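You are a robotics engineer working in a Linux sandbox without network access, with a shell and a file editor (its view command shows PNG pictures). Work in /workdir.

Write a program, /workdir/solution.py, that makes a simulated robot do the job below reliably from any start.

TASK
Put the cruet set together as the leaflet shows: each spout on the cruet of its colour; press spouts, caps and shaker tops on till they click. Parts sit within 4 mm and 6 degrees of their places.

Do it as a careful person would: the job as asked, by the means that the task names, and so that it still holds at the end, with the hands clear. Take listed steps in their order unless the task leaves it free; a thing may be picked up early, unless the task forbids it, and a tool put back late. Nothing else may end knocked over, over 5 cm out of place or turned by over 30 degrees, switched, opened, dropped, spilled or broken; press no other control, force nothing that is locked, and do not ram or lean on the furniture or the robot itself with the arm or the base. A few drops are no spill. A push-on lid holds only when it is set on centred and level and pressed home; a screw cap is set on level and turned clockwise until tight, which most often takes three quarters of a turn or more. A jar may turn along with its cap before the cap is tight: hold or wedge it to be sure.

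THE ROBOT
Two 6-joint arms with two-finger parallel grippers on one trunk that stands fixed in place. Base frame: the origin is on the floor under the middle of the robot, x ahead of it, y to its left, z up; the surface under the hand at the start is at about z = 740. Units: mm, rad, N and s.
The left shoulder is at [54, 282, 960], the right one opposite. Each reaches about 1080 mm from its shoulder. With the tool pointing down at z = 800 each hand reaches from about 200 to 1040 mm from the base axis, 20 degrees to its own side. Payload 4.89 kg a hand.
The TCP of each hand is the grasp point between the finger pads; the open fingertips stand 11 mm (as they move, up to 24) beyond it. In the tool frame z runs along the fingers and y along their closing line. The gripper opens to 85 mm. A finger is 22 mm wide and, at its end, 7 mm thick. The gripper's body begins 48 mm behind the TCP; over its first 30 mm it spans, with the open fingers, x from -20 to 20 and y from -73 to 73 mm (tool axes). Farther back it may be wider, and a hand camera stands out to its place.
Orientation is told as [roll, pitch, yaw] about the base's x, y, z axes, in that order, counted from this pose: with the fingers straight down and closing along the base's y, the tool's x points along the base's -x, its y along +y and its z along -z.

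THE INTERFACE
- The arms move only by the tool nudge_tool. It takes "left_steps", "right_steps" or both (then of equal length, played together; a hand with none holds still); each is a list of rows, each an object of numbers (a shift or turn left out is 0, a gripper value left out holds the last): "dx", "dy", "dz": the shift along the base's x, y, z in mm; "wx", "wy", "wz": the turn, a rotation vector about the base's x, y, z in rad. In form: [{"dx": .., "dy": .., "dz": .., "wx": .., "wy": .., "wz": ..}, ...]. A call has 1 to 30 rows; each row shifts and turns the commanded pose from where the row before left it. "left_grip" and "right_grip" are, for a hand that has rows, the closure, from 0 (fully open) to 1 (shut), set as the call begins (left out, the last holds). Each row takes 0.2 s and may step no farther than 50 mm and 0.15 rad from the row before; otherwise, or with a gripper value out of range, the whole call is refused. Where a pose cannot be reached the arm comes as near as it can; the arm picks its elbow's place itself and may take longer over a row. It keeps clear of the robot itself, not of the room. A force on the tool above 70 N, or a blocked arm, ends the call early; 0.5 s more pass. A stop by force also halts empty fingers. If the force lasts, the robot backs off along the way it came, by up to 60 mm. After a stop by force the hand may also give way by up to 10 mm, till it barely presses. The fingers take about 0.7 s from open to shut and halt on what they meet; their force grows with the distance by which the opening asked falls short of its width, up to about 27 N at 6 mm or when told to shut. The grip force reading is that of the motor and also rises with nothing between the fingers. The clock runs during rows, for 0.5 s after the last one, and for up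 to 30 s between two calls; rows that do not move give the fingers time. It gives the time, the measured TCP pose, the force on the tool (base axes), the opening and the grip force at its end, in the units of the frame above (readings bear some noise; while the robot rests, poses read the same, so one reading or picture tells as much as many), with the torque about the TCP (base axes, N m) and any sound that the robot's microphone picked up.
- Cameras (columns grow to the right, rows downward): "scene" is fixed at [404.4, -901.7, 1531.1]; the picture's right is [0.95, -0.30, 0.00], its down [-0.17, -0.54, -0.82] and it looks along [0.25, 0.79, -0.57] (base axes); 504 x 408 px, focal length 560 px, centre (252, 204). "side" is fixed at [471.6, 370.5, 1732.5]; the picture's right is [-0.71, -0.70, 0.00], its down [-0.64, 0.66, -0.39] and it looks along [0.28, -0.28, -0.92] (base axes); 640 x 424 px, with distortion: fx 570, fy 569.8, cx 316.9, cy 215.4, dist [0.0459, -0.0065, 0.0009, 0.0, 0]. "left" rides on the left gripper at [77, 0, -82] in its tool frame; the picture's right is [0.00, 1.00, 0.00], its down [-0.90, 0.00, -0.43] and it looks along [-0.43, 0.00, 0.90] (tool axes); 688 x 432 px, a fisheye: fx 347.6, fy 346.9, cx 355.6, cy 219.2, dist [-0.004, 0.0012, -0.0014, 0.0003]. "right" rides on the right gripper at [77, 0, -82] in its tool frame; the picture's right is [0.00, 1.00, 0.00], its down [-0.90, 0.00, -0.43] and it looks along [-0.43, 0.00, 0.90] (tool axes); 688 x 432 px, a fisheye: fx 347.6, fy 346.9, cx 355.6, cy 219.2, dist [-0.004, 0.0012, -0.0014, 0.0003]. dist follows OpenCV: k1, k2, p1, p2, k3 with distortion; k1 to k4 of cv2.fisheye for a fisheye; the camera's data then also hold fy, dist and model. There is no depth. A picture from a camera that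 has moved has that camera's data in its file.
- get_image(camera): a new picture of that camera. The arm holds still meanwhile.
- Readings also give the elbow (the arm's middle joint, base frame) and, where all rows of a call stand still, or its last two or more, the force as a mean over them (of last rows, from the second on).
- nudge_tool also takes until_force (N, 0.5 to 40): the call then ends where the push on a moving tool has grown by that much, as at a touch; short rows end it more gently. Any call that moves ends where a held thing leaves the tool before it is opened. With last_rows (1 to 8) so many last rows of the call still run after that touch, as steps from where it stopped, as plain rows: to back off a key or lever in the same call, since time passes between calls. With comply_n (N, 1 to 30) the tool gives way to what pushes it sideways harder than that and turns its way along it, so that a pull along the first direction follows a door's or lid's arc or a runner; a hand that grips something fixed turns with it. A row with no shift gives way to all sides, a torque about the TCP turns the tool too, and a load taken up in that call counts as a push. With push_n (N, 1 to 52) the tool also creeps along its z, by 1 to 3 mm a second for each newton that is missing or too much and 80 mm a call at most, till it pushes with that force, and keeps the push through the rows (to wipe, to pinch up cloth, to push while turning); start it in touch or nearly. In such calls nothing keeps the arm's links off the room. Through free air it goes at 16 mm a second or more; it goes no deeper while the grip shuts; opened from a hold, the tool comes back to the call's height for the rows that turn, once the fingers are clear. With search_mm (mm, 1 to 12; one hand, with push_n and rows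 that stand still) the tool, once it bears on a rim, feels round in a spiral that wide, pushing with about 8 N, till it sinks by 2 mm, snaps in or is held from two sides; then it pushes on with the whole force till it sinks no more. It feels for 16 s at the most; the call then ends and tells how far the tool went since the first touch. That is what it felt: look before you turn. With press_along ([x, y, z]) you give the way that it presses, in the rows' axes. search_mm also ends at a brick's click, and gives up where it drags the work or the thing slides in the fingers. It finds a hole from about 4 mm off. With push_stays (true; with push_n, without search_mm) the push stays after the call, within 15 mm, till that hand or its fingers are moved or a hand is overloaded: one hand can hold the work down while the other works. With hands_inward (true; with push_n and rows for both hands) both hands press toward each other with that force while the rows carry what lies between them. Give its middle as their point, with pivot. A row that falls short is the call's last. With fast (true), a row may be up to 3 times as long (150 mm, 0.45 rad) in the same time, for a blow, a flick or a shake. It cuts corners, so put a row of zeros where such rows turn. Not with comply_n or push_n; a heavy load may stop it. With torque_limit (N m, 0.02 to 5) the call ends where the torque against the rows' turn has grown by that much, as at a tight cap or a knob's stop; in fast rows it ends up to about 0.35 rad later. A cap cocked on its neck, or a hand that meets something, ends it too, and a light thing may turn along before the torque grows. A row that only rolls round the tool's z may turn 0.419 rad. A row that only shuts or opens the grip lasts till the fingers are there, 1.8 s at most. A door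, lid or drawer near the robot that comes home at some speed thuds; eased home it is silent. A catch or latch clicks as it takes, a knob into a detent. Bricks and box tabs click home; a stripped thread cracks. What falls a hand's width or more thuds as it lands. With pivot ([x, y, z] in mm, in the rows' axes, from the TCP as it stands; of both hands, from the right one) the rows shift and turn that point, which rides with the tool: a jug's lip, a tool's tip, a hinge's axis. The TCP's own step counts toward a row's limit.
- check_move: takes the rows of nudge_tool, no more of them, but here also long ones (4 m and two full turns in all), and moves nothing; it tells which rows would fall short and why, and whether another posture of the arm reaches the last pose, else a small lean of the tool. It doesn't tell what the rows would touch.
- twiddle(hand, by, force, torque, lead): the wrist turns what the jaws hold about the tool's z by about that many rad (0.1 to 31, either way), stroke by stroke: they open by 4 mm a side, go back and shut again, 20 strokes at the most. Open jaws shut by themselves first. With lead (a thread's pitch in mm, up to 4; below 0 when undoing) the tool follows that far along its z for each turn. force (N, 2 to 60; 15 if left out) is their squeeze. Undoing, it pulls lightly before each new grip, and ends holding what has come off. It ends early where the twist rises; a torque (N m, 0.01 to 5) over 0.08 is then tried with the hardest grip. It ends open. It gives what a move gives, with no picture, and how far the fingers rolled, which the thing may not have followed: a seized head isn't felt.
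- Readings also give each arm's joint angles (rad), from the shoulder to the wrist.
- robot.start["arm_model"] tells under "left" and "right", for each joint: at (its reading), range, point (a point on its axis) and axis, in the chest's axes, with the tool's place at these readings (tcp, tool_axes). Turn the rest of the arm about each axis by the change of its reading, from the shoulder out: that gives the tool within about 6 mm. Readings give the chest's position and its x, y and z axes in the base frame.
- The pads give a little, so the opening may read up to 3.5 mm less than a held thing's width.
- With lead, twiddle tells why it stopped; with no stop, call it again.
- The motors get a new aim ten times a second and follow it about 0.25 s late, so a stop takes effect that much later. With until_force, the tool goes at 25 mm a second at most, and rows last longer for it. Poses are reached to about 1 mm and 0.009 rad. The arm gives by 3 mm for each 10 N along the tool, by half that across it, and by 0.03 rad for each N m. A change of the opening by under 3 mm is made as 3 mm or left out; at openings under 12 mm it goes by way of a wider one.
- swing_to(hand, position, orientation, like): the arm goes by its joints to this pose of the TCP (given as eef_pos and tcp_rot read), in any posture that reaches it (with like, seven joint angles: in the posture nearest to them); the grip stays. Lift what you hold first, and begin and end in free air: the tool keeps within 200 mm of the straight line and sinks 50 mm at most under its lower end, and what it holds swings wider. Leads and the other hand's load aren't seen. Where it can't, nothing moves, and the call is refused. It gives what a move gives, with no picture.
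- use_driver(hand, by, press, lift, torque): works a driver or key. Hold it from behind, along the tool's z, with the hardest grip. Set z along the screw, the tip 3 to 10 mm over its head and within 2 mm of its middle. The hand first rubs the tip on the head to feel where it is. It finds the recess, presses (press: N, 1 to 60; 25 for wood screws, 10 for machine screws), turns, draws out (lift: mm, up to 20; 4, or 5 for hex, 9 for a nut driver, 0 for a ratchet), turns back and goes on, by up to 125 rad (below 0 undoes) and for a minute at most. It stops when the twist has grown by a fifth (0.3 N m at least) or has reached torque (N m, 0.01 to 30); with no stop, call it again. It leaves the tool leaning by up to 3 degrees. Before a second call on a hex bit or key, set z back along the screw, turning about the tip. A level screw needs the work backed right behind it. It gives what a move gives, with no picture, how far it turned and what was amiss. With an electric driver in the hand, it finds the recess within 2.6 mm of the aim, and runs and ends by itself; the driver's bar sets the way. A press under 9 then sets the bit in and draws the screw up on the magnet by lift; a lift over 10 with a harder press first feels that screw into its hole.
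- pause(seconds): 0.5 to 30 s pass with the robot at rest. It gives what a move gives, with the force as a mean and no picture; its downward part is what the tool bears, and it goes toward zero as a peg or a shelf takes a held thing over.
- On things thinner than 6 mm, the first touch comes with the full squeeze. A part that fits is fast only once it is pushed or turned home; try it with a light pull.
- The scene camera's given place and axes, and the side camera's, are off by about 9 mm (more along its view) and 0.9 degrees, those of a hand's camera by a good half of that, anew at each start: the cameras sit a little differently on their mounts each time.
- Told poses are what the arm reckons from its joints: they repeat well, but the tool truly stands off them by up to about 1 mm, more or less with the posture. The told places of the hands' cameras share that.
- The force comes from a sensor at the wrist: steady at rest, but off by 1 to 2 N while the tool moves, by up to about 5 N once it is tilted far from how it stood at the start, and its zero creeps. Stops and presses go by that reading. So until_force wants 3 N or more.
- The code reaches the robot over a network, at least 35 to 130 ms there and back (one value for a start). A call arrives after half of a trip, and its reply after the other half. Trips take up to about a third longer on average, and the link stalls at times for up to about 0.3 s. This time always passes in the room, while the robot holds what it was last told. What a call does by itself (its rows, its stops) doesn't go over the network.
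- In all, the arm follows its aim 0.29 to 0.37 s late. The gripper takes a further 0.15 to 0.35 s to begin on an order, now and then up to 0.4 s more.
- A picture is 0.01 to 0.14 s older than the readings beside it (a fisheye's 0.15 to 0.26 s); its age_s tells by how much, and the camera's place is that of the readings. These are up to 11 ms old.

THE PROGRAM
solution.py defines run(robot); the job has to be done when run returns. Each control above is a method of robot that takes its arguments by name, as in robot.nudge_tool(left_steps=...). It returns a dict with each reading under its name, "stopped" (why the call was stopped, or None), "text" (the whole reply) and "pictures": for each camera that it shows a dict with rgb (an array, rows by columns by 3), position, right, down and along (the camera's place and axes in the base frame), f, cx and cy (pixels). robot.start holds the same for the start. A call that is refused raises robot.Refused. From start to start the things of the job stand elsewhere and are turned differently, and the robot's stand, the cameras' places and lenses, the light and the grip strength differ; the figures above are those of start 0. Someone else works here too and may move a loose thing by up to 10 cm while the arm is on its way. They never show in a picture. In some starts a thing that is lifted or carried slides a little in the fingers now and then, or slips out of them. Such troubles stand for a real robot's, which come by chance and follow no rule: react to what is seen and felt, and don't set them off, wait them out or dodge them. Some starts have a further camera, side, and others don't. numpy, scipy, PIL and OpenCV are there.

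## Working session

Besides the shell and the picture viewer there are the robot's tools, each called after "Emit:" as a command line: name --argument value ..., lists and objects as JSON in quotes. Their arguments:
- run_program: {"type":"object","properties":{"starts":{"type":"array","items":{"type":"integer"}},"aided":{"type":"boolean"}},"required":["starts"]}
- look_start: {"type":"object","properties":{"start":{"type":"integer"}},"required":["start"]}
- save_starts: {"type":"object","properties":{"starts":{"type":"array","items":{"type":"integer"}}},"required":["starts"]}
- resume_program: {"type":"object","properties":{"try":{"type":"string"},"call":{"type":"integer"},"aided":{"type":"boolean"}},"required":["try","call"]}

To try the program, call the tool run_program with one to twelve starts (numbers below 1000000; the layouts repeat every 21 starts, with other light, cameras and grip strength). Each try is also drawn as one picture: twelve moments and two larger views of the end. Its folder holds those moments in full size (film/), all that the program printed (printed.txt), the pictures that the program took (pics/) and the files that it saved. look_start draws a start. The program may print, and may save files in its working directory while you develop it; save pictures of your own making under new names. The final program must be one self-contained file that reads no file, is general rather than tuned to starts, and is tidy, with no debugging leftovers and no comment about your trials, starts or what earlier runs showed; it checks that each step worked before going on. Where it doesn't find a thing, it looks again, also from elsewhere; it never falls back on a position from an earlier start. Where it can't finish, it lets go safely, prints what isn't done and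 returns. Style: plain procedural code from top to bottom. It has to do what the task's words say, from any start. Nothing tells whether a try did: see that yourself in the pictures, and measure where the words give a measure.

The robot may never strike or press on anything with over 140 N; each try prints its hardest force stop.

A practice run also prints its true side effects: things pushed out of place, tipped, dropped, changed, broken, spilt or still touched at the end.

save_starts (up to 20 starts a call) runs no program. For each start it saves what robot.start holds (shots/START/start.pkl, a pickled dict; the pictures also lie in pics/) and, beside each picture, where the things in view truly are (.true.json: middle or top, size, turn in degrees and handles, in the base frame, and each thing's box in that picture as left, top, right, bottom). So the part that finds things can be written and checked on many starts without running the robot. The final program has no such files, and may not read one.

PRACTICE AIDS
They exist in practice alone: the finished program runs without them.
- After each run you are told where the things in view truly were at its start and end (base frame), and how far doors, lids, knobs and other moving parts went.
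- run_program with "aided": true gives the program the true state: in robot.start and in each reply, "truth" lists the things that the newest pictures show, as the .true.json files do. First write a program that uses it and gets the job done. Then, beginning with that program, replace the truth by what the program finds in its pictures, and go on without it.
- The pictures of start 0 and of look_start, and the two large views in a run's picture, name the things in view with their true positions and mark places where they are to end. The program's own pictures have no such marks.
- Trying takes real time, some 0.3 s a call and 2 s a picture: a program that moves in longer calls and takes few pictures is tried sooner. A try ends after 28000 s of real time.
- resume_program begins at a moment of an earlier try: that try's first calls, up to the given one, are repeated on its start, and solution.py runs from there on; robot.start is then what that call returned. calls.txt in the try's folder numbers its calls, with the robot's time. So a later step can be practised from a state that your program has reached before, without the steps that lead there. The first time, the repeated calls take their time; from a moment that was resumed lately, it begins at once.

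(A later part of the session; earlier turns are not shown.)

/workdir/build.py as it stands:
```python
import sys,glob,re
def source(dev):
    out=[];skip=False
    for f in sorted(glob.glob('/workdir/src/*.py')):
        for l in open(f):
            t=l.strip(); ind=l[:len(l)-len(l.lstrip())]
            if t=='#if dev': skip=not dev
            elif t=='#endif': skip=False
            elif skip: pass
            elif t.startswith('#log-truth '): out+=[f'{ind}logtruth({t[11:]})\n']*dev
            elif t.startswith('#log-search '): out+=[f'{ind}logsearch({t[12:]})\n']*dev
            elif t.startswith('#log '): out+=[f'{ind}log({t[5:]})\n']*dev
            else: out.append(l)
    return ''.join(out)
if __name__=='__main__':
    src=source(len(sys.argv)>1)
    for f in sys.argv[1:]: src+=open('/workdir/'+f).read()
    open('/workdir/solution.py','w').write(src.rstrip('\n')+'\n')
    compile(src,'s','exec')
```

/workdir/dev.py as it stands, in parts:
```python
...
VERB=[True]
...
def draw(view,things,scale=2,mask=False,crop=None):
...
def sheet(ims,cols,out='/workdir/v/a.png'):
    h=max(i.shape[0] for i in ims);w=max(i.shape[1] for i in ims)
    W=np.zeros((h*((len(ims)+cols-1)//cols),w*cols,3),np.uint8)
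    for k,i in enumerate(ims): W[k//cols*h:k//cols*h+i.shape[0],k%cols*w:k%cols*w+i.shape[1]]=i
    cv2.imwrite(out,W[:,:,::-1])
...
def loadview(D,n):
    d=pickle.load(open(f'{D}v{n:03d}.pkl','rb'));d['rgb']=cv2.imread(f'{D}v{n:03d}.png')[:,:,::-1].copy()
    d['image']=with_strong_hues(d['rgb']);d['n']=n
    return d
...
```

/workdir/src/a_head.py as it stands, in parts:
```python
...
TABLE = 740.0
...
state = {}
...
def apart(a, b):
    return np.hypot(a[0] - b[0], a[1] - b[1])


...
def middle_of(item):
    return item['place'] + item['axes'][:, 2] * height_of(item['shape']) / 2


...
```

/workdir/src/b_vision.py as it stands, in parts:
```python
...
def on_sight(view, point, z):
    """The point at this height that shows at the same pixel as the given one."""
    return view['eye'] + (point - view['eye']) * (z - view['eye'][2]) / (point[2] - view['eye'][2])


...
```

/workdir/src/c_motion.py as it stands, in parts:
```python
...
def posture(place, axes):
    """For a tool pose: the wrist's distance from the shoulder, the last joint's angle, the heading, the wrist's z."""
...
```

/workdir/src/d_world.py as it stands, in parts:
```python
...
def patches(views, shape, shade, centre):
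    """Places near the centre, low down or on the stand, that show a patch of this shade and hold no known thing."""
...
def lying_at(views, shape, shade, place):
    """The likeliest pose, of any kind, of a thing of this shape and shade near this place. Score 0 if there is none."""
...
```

```bash
cd /workdir; python3 drops.py 022 35 'white bottle' 'black shaker top' 'brown bottle' 'brown spout' 'brown spout cap' 'blue spout' 'blue spout cap'| sed 's/ yaw [-0-9.]*//g; s/ n [0-9]*//g' | cut -c1-170 | head -120
```

```text
== white bottle DROP 0.6 [477 468 954]
   FALLEN bottle [482 431 785] score 0.30 -> (bottle [483 430 783] score 0.32,middle,[452,400,774],tilt 101
  v32#100 0 upright truth  [(square salt ,[454,400,774],102,(square peppe,[475,538,796],0]
   RESCUE ([456 ,401,786],[-0.23,0.41,-2.43],{pitch: 0.22,width: 46,wide: 66,cost: 10.43}
   SETDOWN 2.2 [541 694 775] [0. 0.22 2.62] 
   FALLEN bottle [575 677 765] score 0.29 -> (bottle [575 678 763] score 0.35,middle,[537 ,701,764],tilt 89
  v37#120 0 upright truth  [(square salt ,[539,701,763],90]
   RESCUE ([541,698,775],[-0.01,-0.35,-0.53],{pitch: 1.10,width: 46,wide: 66,cost: 1.31}
   SETDOWN 3.1 [535 710 782] [-0. 1.1 1.57] 
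  v39#132 ['white [534 702 740] score 0.43 tilt 0'] truth  [(square salt ,[535,703,784],0]
   PICK bottle [534 702 740] score 0.44 [0.16 0.35 0.]
   TOUCH white bottle 0.5 [0.34 0.4 0.47]
== black shaker top DROP 0.5 [431 690 882]
  v45#158 2 upright truth  []
   PICK top [446 673 740] score 0.45 [0.36 0.75 0.]
   TOUCH black shaker top 13.0 [-0.03 -0. 12.95]
   TOUCH black shaker top 12.9 [0.78 0.36 12.92]
   TOUCH black shaker top 13.1 [0.27 -0.14 13.08]
   TOUCH black shaker top 12.9 [0.24 0.09 12.91]
   TOUCH black shaker top 12.8 [0.1 -0.23 12.85]
   TOUCH black shaker top 12.9 [0.12 0.36 12.93]
   SETDOWN 1.2 [453 222 768] [0. 0.15 0.] 
  v54#216 2 upright truth  []
   PICK top [450 222 744] score 0.31 [0.36 0.86 0.]
   TOUCH black shaker top 12.5 [-0.34 -0.44 12.5]
   TOUCH black shaker top 12.8 [-0.34 -0.46 12.75]
   TOUCH black shaker top 12.9 [-0.09 -0.41 12.92]
   TOUCH black shaker top 12.8 [-0.11 0.51 12.81]
   TOUCH black shaker top 12.9 [-0.26 -0.1 12.9]
   TOUCH black shaker top 12.9 [-0.78 0.46 12.9]
   SETDOWN 3.0 [450 222 766] [0. 0. 0.] 
  v63#274 2 upright truth  []
   PICK top [451 222 744] score 0.34 [1.12 0.47 0.]
   TOUCH black shaker top 12.6 [0.22 -0.12 12.57]
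   TOUCH black shaker top 12.8 [-0.1 0.13 12.76]
   TOUCH black shaker top 12.9 [0.12 0.23 12.89]
   TOUCH black shaker top 13.2 [-0.65 -0.24 13.19]
   TOUCH black shaker top 12.9 [-0.24 0.28 12.94]
   TOUCH black shaker top 13.1 [0.18 0.13 13.15]
   SETDOWN 3.9 [450 222 767] [0. 0. 0.] 
  v72#330 2 upright truth  []
   PICK top [449 226 744] score 0.35 [1.34 0.59 0.]
   TOUCH black shaker top 12.6 [0.39 -0.04 12.57]
   TOUCH black shaker top 13.0 [-0.01 -0.57 12.95]
   TOUCH black shaker top 13.0 [-0.59 0.31 12.96]
   TOUCH black shaker top 13.0 [-0.24 0.09 13.]
   TOUCH black shaker top 13.0 [-0.39 -0.07 12.96]
   TOUCH black shaker top 13.2 [0.16 -0.33 13.18]
   SETDOWN 4.3 [450 222 767] [0. 0. 0.] 
  v81#387 ['[448 226 758] score 0.45tilt 180'] truth  []
   RESCUE ([434,226,770],[0. ,-0.59,0.],{pitch: 0.98,width: 36,wide: 56,cost: 5.41}
   SETDOWN 0.5 [447 174 775] [0. 0.98 -1.57] 
   FALLEN top [445 184 764] score 0.18 -> (top [448 195 747] score 0.00,middle,[448,195,755],tilt 2
  v86#405 ['[397 924 744] score 0.28 tilt 0'] truth  []
  v88#409 ['[397 924 744] score 0.28 tilt 0'] truth  []
  v90#413 ['[397 923 744] score 0.32 tilt 0'] truth  []
   FALLEN top [463 498 770] score 0.38 -> (top [467 515 768] score 0.05,middle,[464,508,767],tilt 95
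  v95#423 ['[397 923 744] score 0.32 tilt 0'] truth  []
  v97#427 ['[398 923 744] score 0.31 tilt 0'] truth  []
  v99#431 ['[398 923 744] score 0.31 tilt 0'] truth  []
  v101#435 ['[394 922 744] score 0.36 tilt 0'] truth  []
  !  #442 t=941 n=11 d=[-46. 21.7 0.1] {left_grip: 0.0} p=[197,248,883] F=[0.7,-0.4,-0.2] w=85.2 left hand out of reach,approached as far as the arm can: row 6 (row 6: th
  !  #444 t=942 n=14 d=[-21.8 -8.8 0.6] {left_grip: 0.0} p=[197,248,883] F=[0.7,-0.4,-0.2] w=85.2 left hand out of reach,approached as far as the arm can: row 1 (row 1: t
   FALLEN top [191 245 750] score 0.21 -> (top [191 233 758] score 0.04,middle,[184,230,758],tilt 91
   FALLEN top [447 182 758] score 0.20 -> 0.0
  !  #506 t=1181 n=11 d=[-45.7 21.9 0.3] {left_grip: 0.0} p=[197,247,884] F=[0.4,0.1,-0.5] w=85.2 left hand out of reach,approached as far as the arm can: row 6 (row 6: t
  !  #508 t=1182 n=14 d=[-20.4 -8.8 0.1] {left_grip: 0.0} p=[197,247,883] F=[0.5,-0.1,-0.4] w=85.2 left hand out of reach,approached as far as the arm can: row 1 (row 1: 
  !  #510 t=1185 n=20 d=[210 621 -79.8] {left_grip: 0.46} p=[197,247,883] F=[0.1,-0.1,-0.2] w=45.9 left hand out of reach,approached as far as the arm can: row 1 (row 1: 
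  !  #511 t=1186 n=19 d=[207 613 73.8] {left_grip: 0.0} p=[197,247,883] F=[0.3,-0.5,-0.3] w=85.2 left hand out of reach,approached as far as the arm can: row 1 (row 1: th
  !  #513 t=1187 n=27 d=[190 661 69.2] {left_grip: 0.0} p=[197,247,883] F=[0.5,-0.4,-0.5] w=85.2 left hand out of reach,approached as far as the arm can: row 1 (row 1: th
  !  #515 t=1192 n=18 d=[204 616 73.8] {left_grip: 0.0} p=[197,247,883] F=[0.7,-0.3,-0.3] w=85.2 left hand out of reach,approached as far as the arm can: row 1 (row 1: th
  !  #517 t=1193 n=23 d=[211 666 69.2] {left_grip: 0.0} p=[197,247,883] F=[0.6,-0.1,-0.5] w=85.2 left hand out of reach,approached as far as the arm can: row 1 (row 1: th
  !  #519 t=1199 n=19 d=[241 629 69.8] {left_grip: 0.0} p=[197,247,883] F=[0.5,-0.2,-0.3] w=85.2 left hand out of reach,approached as far as the arm can: row 1 (row 1: th
  !  #521 t=1200 n=20 d=[273 667 65.2] {left_grip: 0.0} p=[197,247,883] F=[0.3,-0.2,-0.4] w=85.2 left hand out of reach,approached as far as the arm can: row 1 (row 1: th
  !  #523 t=1205 n=12 d=[195 343 69.8] {left_grip: 0.0} p=[225,297,893] F=[0.1,0.1,-0.5] w=85.2 left hand out of reach,approached as far as the arm can: row 2 (row 2: the
  !  #551 t=1326 n=11 d=[-45.2 22.2 0.1] {left_grip: 0.0} p=[196,246,884] F=[0.3,-0.4,-0.2] w=85.2 left hand out of reach,approached as far as the arm can: row 6 (row 6: 
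  !  #553 t=1327 n=14 d=[-20.3 -9.3 -0.5] {left_grip: 0.0} p=[197,246,884] F=[0.8,-0.3,-0.2] w=85.2 left hand out of reach,approached as far as the arm can: row 1 (row 1:
  !  #555 t=1330 n=20 d=[211 621 -80.9] {left_grip: 0.46} p=[196,246,884] F=[0.8,-0.3,-0.5] w=45.9 left hand out of reach,approached as far as the arm can: row 1 (row 1: 
== brown bottle DROP 0.75 [524 477 954]
  v163#568 ['brown [523 482 786] score 0.28 tilt 0'] truth  [(brown soy cr,[525,482,830],0]
   PICK bottle [523 482 786] score 0.31 [-0.11 -0.01 0.]
   TOUCH brown bottle 0.1 [-0.05 -0.25 0.08]
== brown spout DROP 0.7 [462 417 881]
  v172#607 ['brown [341 274 744] score 0.22 tilt 0'] truth  [(brown cruet ,[417,462,753],133]
   PICK spout [344 273 744] score 0.39 [3.26 -0.79 0.]
   TOUCH brown spout -0.5 [0.52 0.02 -0.45]
== blue spout DROP 0.85 [411 533 901]
   FALLEN spout [409 495 738] score 0.20 -> (spout [408 496 740] score 0.30,middle,[408,496 ,756],tilt 1
  v181#662 0 upright truth  [(brown cruet ,[391,468,753],133,(blue cruet s,[410,496,756],0]
   PICK spout [408 495 740] score 0.29 [0.12 -0.45 0.]
   TOUCH blue spout 1.4 [0.57 0.34 1.45]
== brown spout cap DROP 0.45 [419 678 900]
  v187#698 4 upright truth  []
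   PICK cap [435 653 786] score 0.37 [0.19 0.26 0.]
   TOUCH brown spout cap 0.8 [-0.63 0.36 0.82]
== blue spout cap DROP 0.7 [398 652 906]
  v193#724 3 upright truth  [(white spout ,[401,663,748],90]
   PICK cap [397 661 740] score 0.10 [-1.77 -1.42 0.]
  v196#730 3 upright truth  [(white spout ,[401,663,748],90]
   PICK cap [402 662 740] score 0.09 [3.23 1.39 0.]
  v199#736 3 upright truth  [(white spout ,[401,663,748],90]
   PICK cap [394 660 740] score 0.18 [-2.09 0.64 0.]
   TOUCH blue spout cap 8.8 [0.3 -0.07 8.8]
   TOUCH blue spout cap 8.7 [0.14 0.3 8.7]
   TOUCH blue spout cap 9.0 [-0.06 0.21 9.]
   TOUCH blue spout cap 8.4 [0.74 0.13 8.4]
  v208#784 2 upright truth  [(white spout ,[268,688,748],90]
   FALLEN cap [488 595 832] score 0.18 -> 0.0
  v213#794 2 upright truth  [(white spout ,[268,688,748],90]
  v215#798 2 upright truth  [(white spout ,[268,688,748],90]
   FALLEN cap [276 692 746] score 0.25 -> (cap [265 695 748] score 0.30,middle,[266,688,748],tilt 91
  v220#808 2 upright truth  [(white spout ,[268,688,748],90]
   RESCUE ([266,682,767],[0. ,-0.24,1.62],{pitch: 1.10,width: 16.2,wide: 36.2,cost: 1.47}
   SETDOWN 0.4 [447 175 763] [-0. 1.1 -1.57] 
  v222#821 2 upright truth  [(white spout ,[449,189,786],0]
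   FALLEN cap [438 183 754] score 0.18 -> 0.0
   FALLEN cap [438 183 754] score 0.18 -> 0.0
  v230#837 2 upright truth  [(white spout ,[449,189,786],0]
  v232#841 2 upright truth  []
  v234#845 2 upright truth  []
```

```bash
cd /workdir && python3 drops.py 022 44 'white bottle' 'black shaker top' 'brown bottle' 'brown spout' 'brown spout cap' 'blue spout' 'blue spout cap'| sed 's/ yaw [-0-9.]*//g; s/ n [0-9]*//g' | cut -c1-170 | head -70
```

```text
== white bottle DROP 0.6 [656 -68.9 954]
   FALLEN bottle [656 -69.06 761] score 0.26 -> (bottle [657 -68.99 762] score 0.32,middle,[624,-95.29,774],tilt 74
  v36#136 0 upright truth  [(square salt ,[624,-95.0,774],75,(square peppe,[709,-12.0,796],0]
   RESCUE ([628,-91.7 ,783],[-0.03,-0.25,0.68],{pitch: 1.05,width: 46,wide: 66,cost: 0.95}
   SETDOWN 10.4 [752 152 779] [0. 1.05 1.05] 
  v38#148 ['white [747 143 739] score 0.37 tilt 0'] truth  [(square salt ,[747,143,784],0]
   PICK bottle [747 143 739] score 0.35 [0.34 -0.23 0.]
   TOUCH white bottle 1.4 [-0.08 -0.12 1.44]
== black shaker top DROP 0.5 [816 102 881]
  v46#178 2 upright truth  []
   PICK top [797 83.76 739] score 0.41 [0.29 0.36 0.]
   TOUCH black shaker top 1.9 [0.28 0.2 1.88]
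== brown bottle DROP 0.75 [741 -75.7 956]
   FALLEN bottle [704 -76.26 761] score 0.28 -> (bottle [703 -76.11 763] score 0.19,middle,[703,-120 ,763],tilt 90
  v55#220 0 upright truth  [(brown soy cr,[704,-120,763],90]
   FALLEN bottle [704 -75.88 762] score 0.26 -> (bottle [703 -76.17 763] score 0.21,middle,[703,-120,763],tilt 90
   FALLEN bottle [704 -75.89 762] score 0.26 -> (bottle [703 -76.2 762] score 0.22,middle,[703,-120 ,762],tilt 90
  v63#236 0 upright truth  [(brown soy cr,[704,-120,763],90]
   RESCUE ([703,-115,773],[0.01,-0.37,1.56],{pitch: 1.10,width: 46,wide: 66,cost: 1.33}
   SETDOWN 8.9 [752 152 780] [-0. 1.1 1.05] 
  v65#248 ['brown [749 147 739] score 0.31 tilt 0'] truth  [(brown soy cr,[749,148,784],0]
   PICK bottle [749 147 739] score 0.31 [0.21 -0.03 0.]
   TOUCH brown bottle 0.5 [-0.16 -0.02 0.46]
== brown spout DROP 0.7 [674 -73.2 884]
  v74#287 0 upright truth  [(brown cruet ,[645,-302,761],101]
  v76#291 0 upright truth  [(brown cruet ,[645,-302,761],101]
  v78#295 0 upright truth  [(brown cruet ,[645,-302,761],101]
   FALLEN spout [911 -118 751] score 0.20 -> (spout [928 -107 749] score 0.03,middle,[936,-115,760],tilt 46
  v83#305 0 upright truth  [(brown cruet ,[645,-302,761],101]
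  v85#309 0 upright truth  [(brown cruet ,[645,-302,761],101]
  v87#313 0 upright truth  [(brown cruet ,[645,-302,761],101,(blue cruet s,[544,-100,760],0]
  v89#317 0 upright truth  [(brown cruet ,[645,-302,761],101]
  v91#321 0 upright truth  [(brown cruet ,[645,-302,761],101,(yellow cruet,[406,-225,760],0]
   FAILED brown spout
== blue spout DROP 0.85 [637 -18.3 884]
   FALLEN spout [583 -48.76 761] score 0.40 -> (spout [584 -48.54 763] score 0.34,middle,[595,-45.45,753],tilt 133
  v97#340 0 upright truth  [(brown cruet ,[645,-302,761],101,(blue cruet s,[595,-45.0,753],133]
   RESCUE ([588,-47.25,774],[-0. ,0.08,-2.87],{pitch: 0.83,width: 36,wide: 56,cost: 4.61}
   SETDOWN 2.2 [533 -87.23 773] [0. 0.83 -1.57] 
   FALLEN spout [534 -82.99 758] score 0.19 -> (spout [535 -82.67 760] score 0.21,middle,[535,-67.18,760],tilt 89
  v102#358 0 upright truth  [(brown cruet ,[645,-302,761],101,(blue cruet s,[535,-67.0,761],90]
   FALLEN spout [534 -82.93 759] score 0.19 -> (spout [535 -82.81 760] score 0.22,middle,[534,-67.32,760],tilt 88
  v107#368 0 upright truth  [(brown cruet ,[645,-302,761],101,(blue cruet s,[535,-67.0,761],90]
   RESCUE ([535,-68.36,776],[-0. ,-0.34,-1.56],{pitch: 1.10,width: 36,wide: 56,cost: 1.29}
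   SETDOWN 0.6 [476 -287 762] [0. 1.1 -2.62] 
  !  #373 t=1079 n=22 d=[-58.8 -219 -19.3] p=[492,-222,924] F=[0.3,-0.4,-1.5] w=34.4 left hand out of reach,approached as far as the arm can: row 14 (row 14: the arm woul
  !  #377 t=1090 n=6 d=[0. 0. 48.] p=[478,-281,780] F=[0.8,-0.9,-2.5] w=44.0 left hand out of reach,approached as far as the arm can: row 2 (row 2: the arm would meet the
  !  #378 t=1092 n=15 d=[17.6 7.7 176] {left_grip: 0.0} p=[478,-281,780] F=[0.5,-0.8,-2.3] w=85.1 left hand out of reach,approached as far as the arm can: row 1 (row 1: t
  !  #380 t=1093 n=18 d=[-9. 1.5 172] {left_grip: 0.0} p=[478,-281,780] F=[0.5,-0.3,-2.6] w=85.1 left hand out of reach,approached as far as the arm can: row 1 (row 1: th
  v109#381 ['blue [492 -272 743] score 0.38 tilt 0'] truth  [(brown cruet ,[645,-303,761],101,(blue cruet s,[493,-273,760],0]
  !  #382 t=1096 n=20 d=[13.9 8.7 39.6] {left_grip: 0.46} p=[478,-281,780] F=[0.6,-0.4,-2.5] w=46.2 left hand out of reach,approached as far as the arm can: row 1 (row 1:
  !  #383 t=1098 n=23 d=[8.3 15.1 176] {left_grip: 0.0} p=[478,-281,780] F=[0.7,-0.7,-2.5] w=85.1 left hand out of reach,approached as far as the arm can: row 1 (row 1: t
  !  #385 t=1099 n=29 d=[58.4 11. 172] {left_grip: 0.0} p=[478,-281,780] F=[0.3,-0.5,-2.3] w=85.1 left hand out of reach,approached as far as the arm can: row 1 (row 1: t
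  v111#386 ['blue [492 -272 743] score 0.39 tilt 0'] truth  [(brown cruet ,[645,-303,761],101,(blue cruet s,[493,-273,760],0]
  !  #387 t=1102 n=20 d=[13.9 8.7 39.6] {left_grip: 0.46} p=[478,-281,780] F=[0.3,-0.3,-2.4] w=46.2 left hand out of reach,approached as far as the arm can: row 1 (row 1:
  !  #388 t=1104 n=19 d=[12. 16.9 176] {left_grip: 0.0} p=[478,-281,780] F=[0.6,-0.6,-2.3] w=85.1 left hand out of reach,approached as far as the arm can: row 1 (row 1: t
  !  #390 t=1105 n=25 d=[30.8 24.4 172] {left_grip: 0.0} p=[478,-281,780] F=[0.4,-0.8,-2.4] w=85.1 left hand out of reach,approached as far as the arm can: row 1 (row 1: 
  v113#391 ['blue [492 -272 743] score 0.39 tilt 0'] truth  [(brown cruet ,[645,-303,761],101,(blue cruet s,[493,-273,760],0]
  !  #392 t=1109 n=20 d=[13.9 8.7 39.6] {left_grip: 0.46} p=[478,-281,780] F=[0.1,-0.9,-2.4] w=46.2 left hand out of reach,approached as far as the arm can: row 1 (row 1:
  !  #393 t=1110 n=17 d=[16.2 16.8 176] {left_grip: 0.0} p=[478,-281,780] F=[0.4,-0.7,-2.2] w=85.1 left hand out of reach,approached as far as the arm can: row 1 (row 1: 
  !  #395 t=1111 n=21 d=[8. 23.3 172] {left_grip: 0.0} p=[478,-281,780] F=[0.7,-0.4,-2.3] w=85.1 left hand out of reach,approached as far as the arm can: row 1 (row 1: th
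  v115#396 ['blue [492 -272 743] score 0.38 tilt 0'] truth  [(brown cruet ,[645,-303,761],101,(blue cruet s,[493,-273,760],0]
  !  #397 t=1115 n=20 d=[13.9 8.7 39.6] {left_grip: 0.46} p=[478,-281,780] F=[0.4,-0.4,-2.4] w=46.2 left hand out of reach,approached as far as the arm can: row 1 (row 1:
  !  #398 t=1116 n=15 d=[19.8 14.7 176] {left_grip: 0.0} p=[478,-281,780] F=[0.2,-0.5,-2.3] w=85.1 left hand out of reach,approached as far as the arm can: row 1 (row 1: 
  !  #400 t=1117 n=18 d=[-5.2 5.8 172] {left_grip: 0.0} p=[478,-281,780] F=[0.4,-0.7,-2.1] w=85.1 left hand out of reach,approached as far as the arm can: row 1 (row 1: t
  v117#401 ['blue [492 -272 743] score 0.38 tilt 0'] truth  [(brown cruet ,[645,-303,761],101,(blue cruet s,[493,-273,760],0]
  !  #402 t=1121 n=20 d=[13.9 8.7 39.6] {left_grip: 0.46} p=[478,-281,780] F=[0.5,-0.8,-2.0] w=46.2 left hand out of reach,approached as far as the arm can: row 1 (row 1:
  !  #403 t=1122 n=23 d=[8.3 15.1 176] {left_grip: 0.0} p=[478,-281,780] F=[0.5,-0.5,-2.2] w=85.1 left hand out of reach,approached as far as the arm can: row 1 (row 1: t
  !  #405 t=1123 n=29 d=[58.4 11. 172] {left_grip: 0.0} p=[478,-281,780] F=[0.1,-0.6,-2.7] w=85.1 left hand out of reach,approached as far as the arm can: row 1 (row 1: t
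  v119#406 ['blue [492 -272 743] score 0.39 tilt 0'] truth  [(brown cruet ,[645,-303,761],101,(blue cruet s,[493,-273,760],0]
```

```bash
cd /workdir; grep -m1 "#373" runs/022_start44/log.txt | cut -c90-900; grep -m1 "#378" runs/022_start44/log.txt | cut -c110-700;  grep -m1 "#442" runs/022_start35/log.txt | cut -c110-700; grep -m1 "#510" runs/022_start35/log.txt | cut -c110-700; grep -A14 "VIEW 172" runs/022_start35/log.txt | grep "LOOSE.*spout" | cut -c1-120; grep -h "out of reach" runs/01[0-8]*/log.txt | sed 's/.*p=\(\[[^]]*\]\).*as the arm can/\1/' | cut -c1-200 | head; grep -A22 "===== black shaker top" runs/022_start44/log.txt >/dev/null; awk '/===== black shaker top/,/===== white shaker/' runs/022_start44/log.txt | grep -E "PRESS|RESULT|HELD|snap" | cut -c1-150
```

```text
=34.4 left hand out of reach,approached as far as the arm can: row 14 (row 14: the arm would meet the other arm; short by 7.0 mm and 0.052 rad)
 left hand out of reach,approached as far as the arm can: row 1 (row 1: the arm would meet the other arm; short by 35.0 mm and 0.0 rad)
eft hand out of reach,approached as far as the arm can: row 6 (row 6: the arm would meet the robot's body; short by 6.0 mm and 0.122 rad)
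 left hand out of reach,approached as far as the arm can: row 1 (row 1: the arm would meet the robot's body; short by 44.0 mm and 0.087 rad)
LOOSE blue spout [340.49 378.7  744.07] yaw 0.0 score 0.27 n 162 tilt 0 [-0.36  0.4  -0.05]
LOOSE brown spout [341.26 274.41 744.07] yaw 0.0 score 0.22 n 161 tilt 0 [ 0.56 -0.02  0.16]
LOOSE yellow spout [376.2  205.99 744.07] yaw 0.0 score 0.32 n 163 tilt 0 [ 0.16 -0.87  0.25]
HELD 0.32 n 99 [-0.23 -0.11 -1.03] [ 0.  0. -0.]
PRESS 0.0 4.9 False
PRESS 5.1 4.8 False
PRESS 10.8 4.7 False
RESULT top [710.08 -12.1  827.69] yaw -11.2 score 0.40 n 141 [0.51 0.29 0.  ]
PRESS 0.0 10.8 False
PRESS 12.8 9.3 False
  #199 t=386.0 n=1 d=[ 0.  0. -3.]  p=[710.3,-11.9,867.8] F=[-4.3,2.7,17.8] w=0.0 heard: snap
PRESS 17.1 8.3 True
PRESSED True 0.3
```

```bash
cd /workdir && cat > t16.py <<'E'
from dev import *
ims=[]
def crop(D,n,p,h=40,s=3): ims.append(draw(loadview(D,n),[],s,crop=(np.array(p,float),h)))
A,B='runs/022_start35/','runs/022_start44/'
for n in (44,45,46): crop(A,n,(446,673,750))
for n in (82,83,84,85,86): crop(A,n,(448,182,762))
for n in (171,172): crop(A,n,(344,275,755))
for n in (171,172): crop(A,n,(417,462,753))
for n in (192,193,194): crop(A,n,(401,663,748))
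crop(B,47,(797,84,750))
for n in (77,78,88,89): crop(B,n,(645,-302,761))
n=len(glob.glob(B+'v*.pkl'))
for k in (51,54,64): crop(B,k,(710,-12,840))
crop(B,n-1,(710,-12,840))
sheet(ims,6)
E
python3 t16.py
```

```text
(no output)
```

View /workdir/v/a.png

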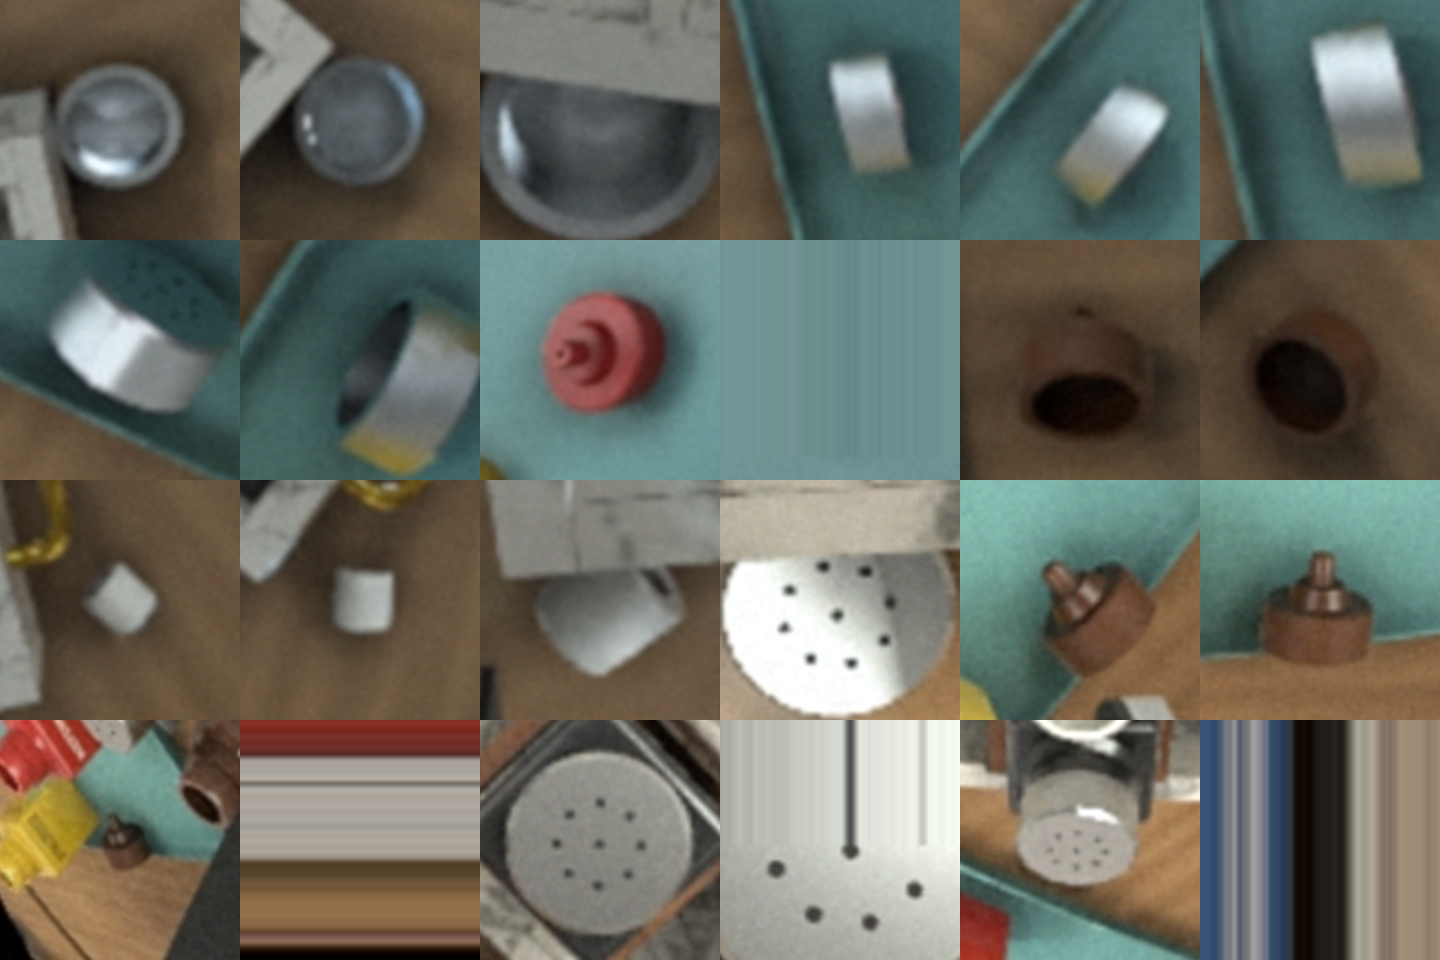

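```bash
cd /workdir && grep -A8 -E "VIEW (193|196|199)$" runs/022_start35/log.txt | grep "LOOSE.*cap" | cut -c1-75; cat > t12.py <<'E'
from dev import *
import time,sys
VERB[0]=False
d=lambda f:f"{f['score']:.2f} {middle_of(f).round()} t{np.degrees(np.arccos(np.clip(f['axes'][2,2],-1,1))):.0f}" if f['score'] else '0'
def load(D,n,k=2):
    vs=[loadview(D,m) for m in range(n-k+1,n+1)]; state.update(vs[-1]['state']); 
    v=vs[0]; centre=on_sight(v,v['eye']+v['tool']@np.array([-0.31,0,0.95]),TABLE)
    return vs,centre
E
cat > t13.py <<'E'
from t12 import *
for D,n,T in (('runs/022_start35/',172,(417,462,753)),('runs/022_start44/',78,(645,-302,761)),('runs/022_start44/',87,(645,-302,761))):
    vs,c=load(D,n); shade=state['shades']['spout','brown']; T=np.array(T,float)
    P=patches(vs,'spout',shade,c)
    print(n,c.round(),shade,[(k,(p-T).round().tolist()) for k,p in enumerate(P) if apart(p,T)<30])
    VERB[0]=True; print(d(lying_at(vs,'spout',shade,T+[3,3,0]))); VERB[0]=False
E
python3 t13.py; python3 - <<'E'
from dev import *
import re
# least distances of the wrist from the shoulder, the trunk and the parked hand in normal runs
R=[]
for D in glob.glob('runs/01[38]_*/'):
    for f in sorted(glob.glob(D+'v*.pkl')):
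        v=pickle.load(open(f,'rb')); st=v['state']; state.update(hand='left',shoulder=st['shoulder'])
        w=v['tcp']-242*v['tool'][:,2]
        R.append((posture(v['tcp'],v['tool'])[0],apart(w,st['shoulder']),np.hypot(*w[:2]),apart(w,(330,-420)),apart(v['tcp'],st['shoulder']),np.hypot(*v['tcp'][:2])))
print(np.min(R,0),np.percentile(R,1,axis=0),st['shoulder'])
v=loadview('runs/022_start35/',104); w=v['tcp']-242*v['tool'][:,2]; print(v['tcp'],w,posture(v['tcp'],v['tool']))
E
```

```text
LOOSE None cap [399.43 662.82 740.07] yaw 0.0 score 0.26 n 65 tilt 0 [-0.02
LOOSE None cap [341.82 912.28 744.07] yaw 0.0 score 0.42 n 56 tilt 0 [-0.05
LOOSE None cap [347.22 962.39 744.07] yaw 0.0 score 0.41 n 64 tilt 0 [-0.05
LOOSE None cap [398.82 661.55 740.07] yaw 0.0 score 0.29 n 65 tilt 0 [-0.02
LOOSE None cap [341.82 912.28 744.07] yaw 0.0 score 0.42 n 56 tilt 0 [-0.05
LOOSE None cap [347.22 962.39 744.07] yaw 0.0 score 0.41 n 64 tilt 0 [-0.05
LOOSE None cap [396.87 659.99 740.07] yaw 0.0 score 0.25 n 64 tilt 0 [-0.03
LOOSE None cap [341.82 912.28 744.07] yaw 0.0 score 0.42 n 56 tilt 0 [-0.05
LOOSE None cap [347.22 962.39 744.07] yaw 0.0 score 0.41 n 64 tilt 0 [-0.05
172 [468. 431. 740.] [ 0.17 -0.08 -0.19] []
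  fallen? spout [428.04 461.42 761.74] yaw -11.7 score 0.23 n 305 tilt 128 [ 0.37 -0.35 -0.64] True
  fallen? spout [420.84 462.32 769.69] yaw 179.5 score 0.10 n 246 tilt 177 [ 0.36 -0.31 -0.84] True
  fallen? spout [428.05 461.42 761.74] yaw -11.7 score 0.23 n 305 tilt 128 [ 0.37 -0.35 -0.64] True
  fallen? spout [417.15 456.22 750.02] yaw 54.5 score 0.09 n 320 tilt 38 [ 0.26 -0.31 -0.52] True
  fallen? spout [420.06 463.47 739.99] yaw -0.3 score 0.05 n 270 tilt 1 [ 0.31 -0.35 -0.86] True
0.09 [423. 464. 762.] t38
78 [ 548. -226.  740.] [ 0.38 -0.28 -0.32] [(1, [13.0, -12.0, -2.0])]
  fallen? spout [ 647.08 -304.87  771.01] yaw 174.5 score 0.13 n 274 tilt 179 [-0.22 -0.09 -0.48] True
  fallen? spout [ 647.19 -305.44  770.77] yaw 178.6 score 0.14 n 273 tilt 179 [-0.21 -0.1  -0.48] True
  fallen? spout [ 648.84 -307.26  765.43] yaw 120.1 score 0.08 n 266 tilt 133 [ 0.29 -0.37 -0.35] True
  fallen? spout [ 651.86 -311.76  753.68] yaw 129.7 score 0.07 n 273 tilt 40 [ 0.3  -0.28 -0.53] True
  fallen? spout [ 649.32 -308.32  764.93] yaw 127.6 score 0.14 n 261 tilt 133 [ 0.29 -0.37 -0.34] True
0.14 [ 656. -317.  754.] t133
87 [ 598. -119.  740.] [ 0.38 -0.28 -0.32] [(0, [13.0, -17.0, -2.0]), (8, [3.0, 3.0, 8.0])]
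  fallen? spout [ 647.61 -303.87  767.28] yaw 106.9 score 0.11 n 215 tilt 134 [ 0.27 -0.34 -0.38] True
  fallen? spout [ 647.67 -303.07  773.98] yaw 173.6 score 0.13 n 245 tilt 177 [-0.1  -0.15 -0.78] True
  fallen? spout [ 647.72 -305.08  765.99] yaw 114.7 score 0.09 n 221 tilt 133 [ 0.29 -0.37 -0.35] True
  fallen? spout [ 647.8  -301.99  774.12] yaw 169.8 score 0.13 n 243 tilt 176 [-0.15 -0.16 -0.75] True
  fallen? spout [ 649.19 -311.92  756.78] yaw 104.5 score 0.10 n 248 tilt 44 [ 0.09 -0.21 -0.56] True
0.11 [ 651. -315.  756.] t134
[183.74 285.65 361.65 209.32 274.19 356.97] [249.31 332.07 453.17 312.8  332.4  436.85] [ 60.2 419.9 960. ]
[226.7 234.7 883.9] [ 283.66  218.58 1118.55] (np.float64(251.3648146045136), np.float64(0.002456291740225331), np.float64(-0.27156654464682545), np.float64(1143.0097389804566))
```

```bash
cd /workdir && ls && wc -l src/*.py
```

```text
build.py
dev.py
digest.py
drops.py
ed.py
exp1.py
exp2.py
exp3.py
exp4.py
exp5.py
exp6.py
exp7.py
fine0.pkl
fine1.pkl
he0.npy
he6.npy
hooks.py
inhand.py
kin.py
lib0.py
meas.py
mont.py
o0.txt
o1.txt
pics
pressstat.py
reach.py
reach2.py
runs
shots
solution.py
solution_0020.py
src
src_0013
src_0018
src_0020
start0
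summ.py
t1.py
t10.py
t11.py
t12.py
t13.py
t14.py
t15.py
t16.py
t2.py
t3.py
t4.py
t5.py
t6.py
t7.py
t8.py
t9.py
tr.py
tune.py
v
vis0.py
  165 src/a_head.py
  347 src/b_vision.py
  155 src/c_motion.py
  305 src/d_world.py
  626 src/e_hands.py
 1598 total
```

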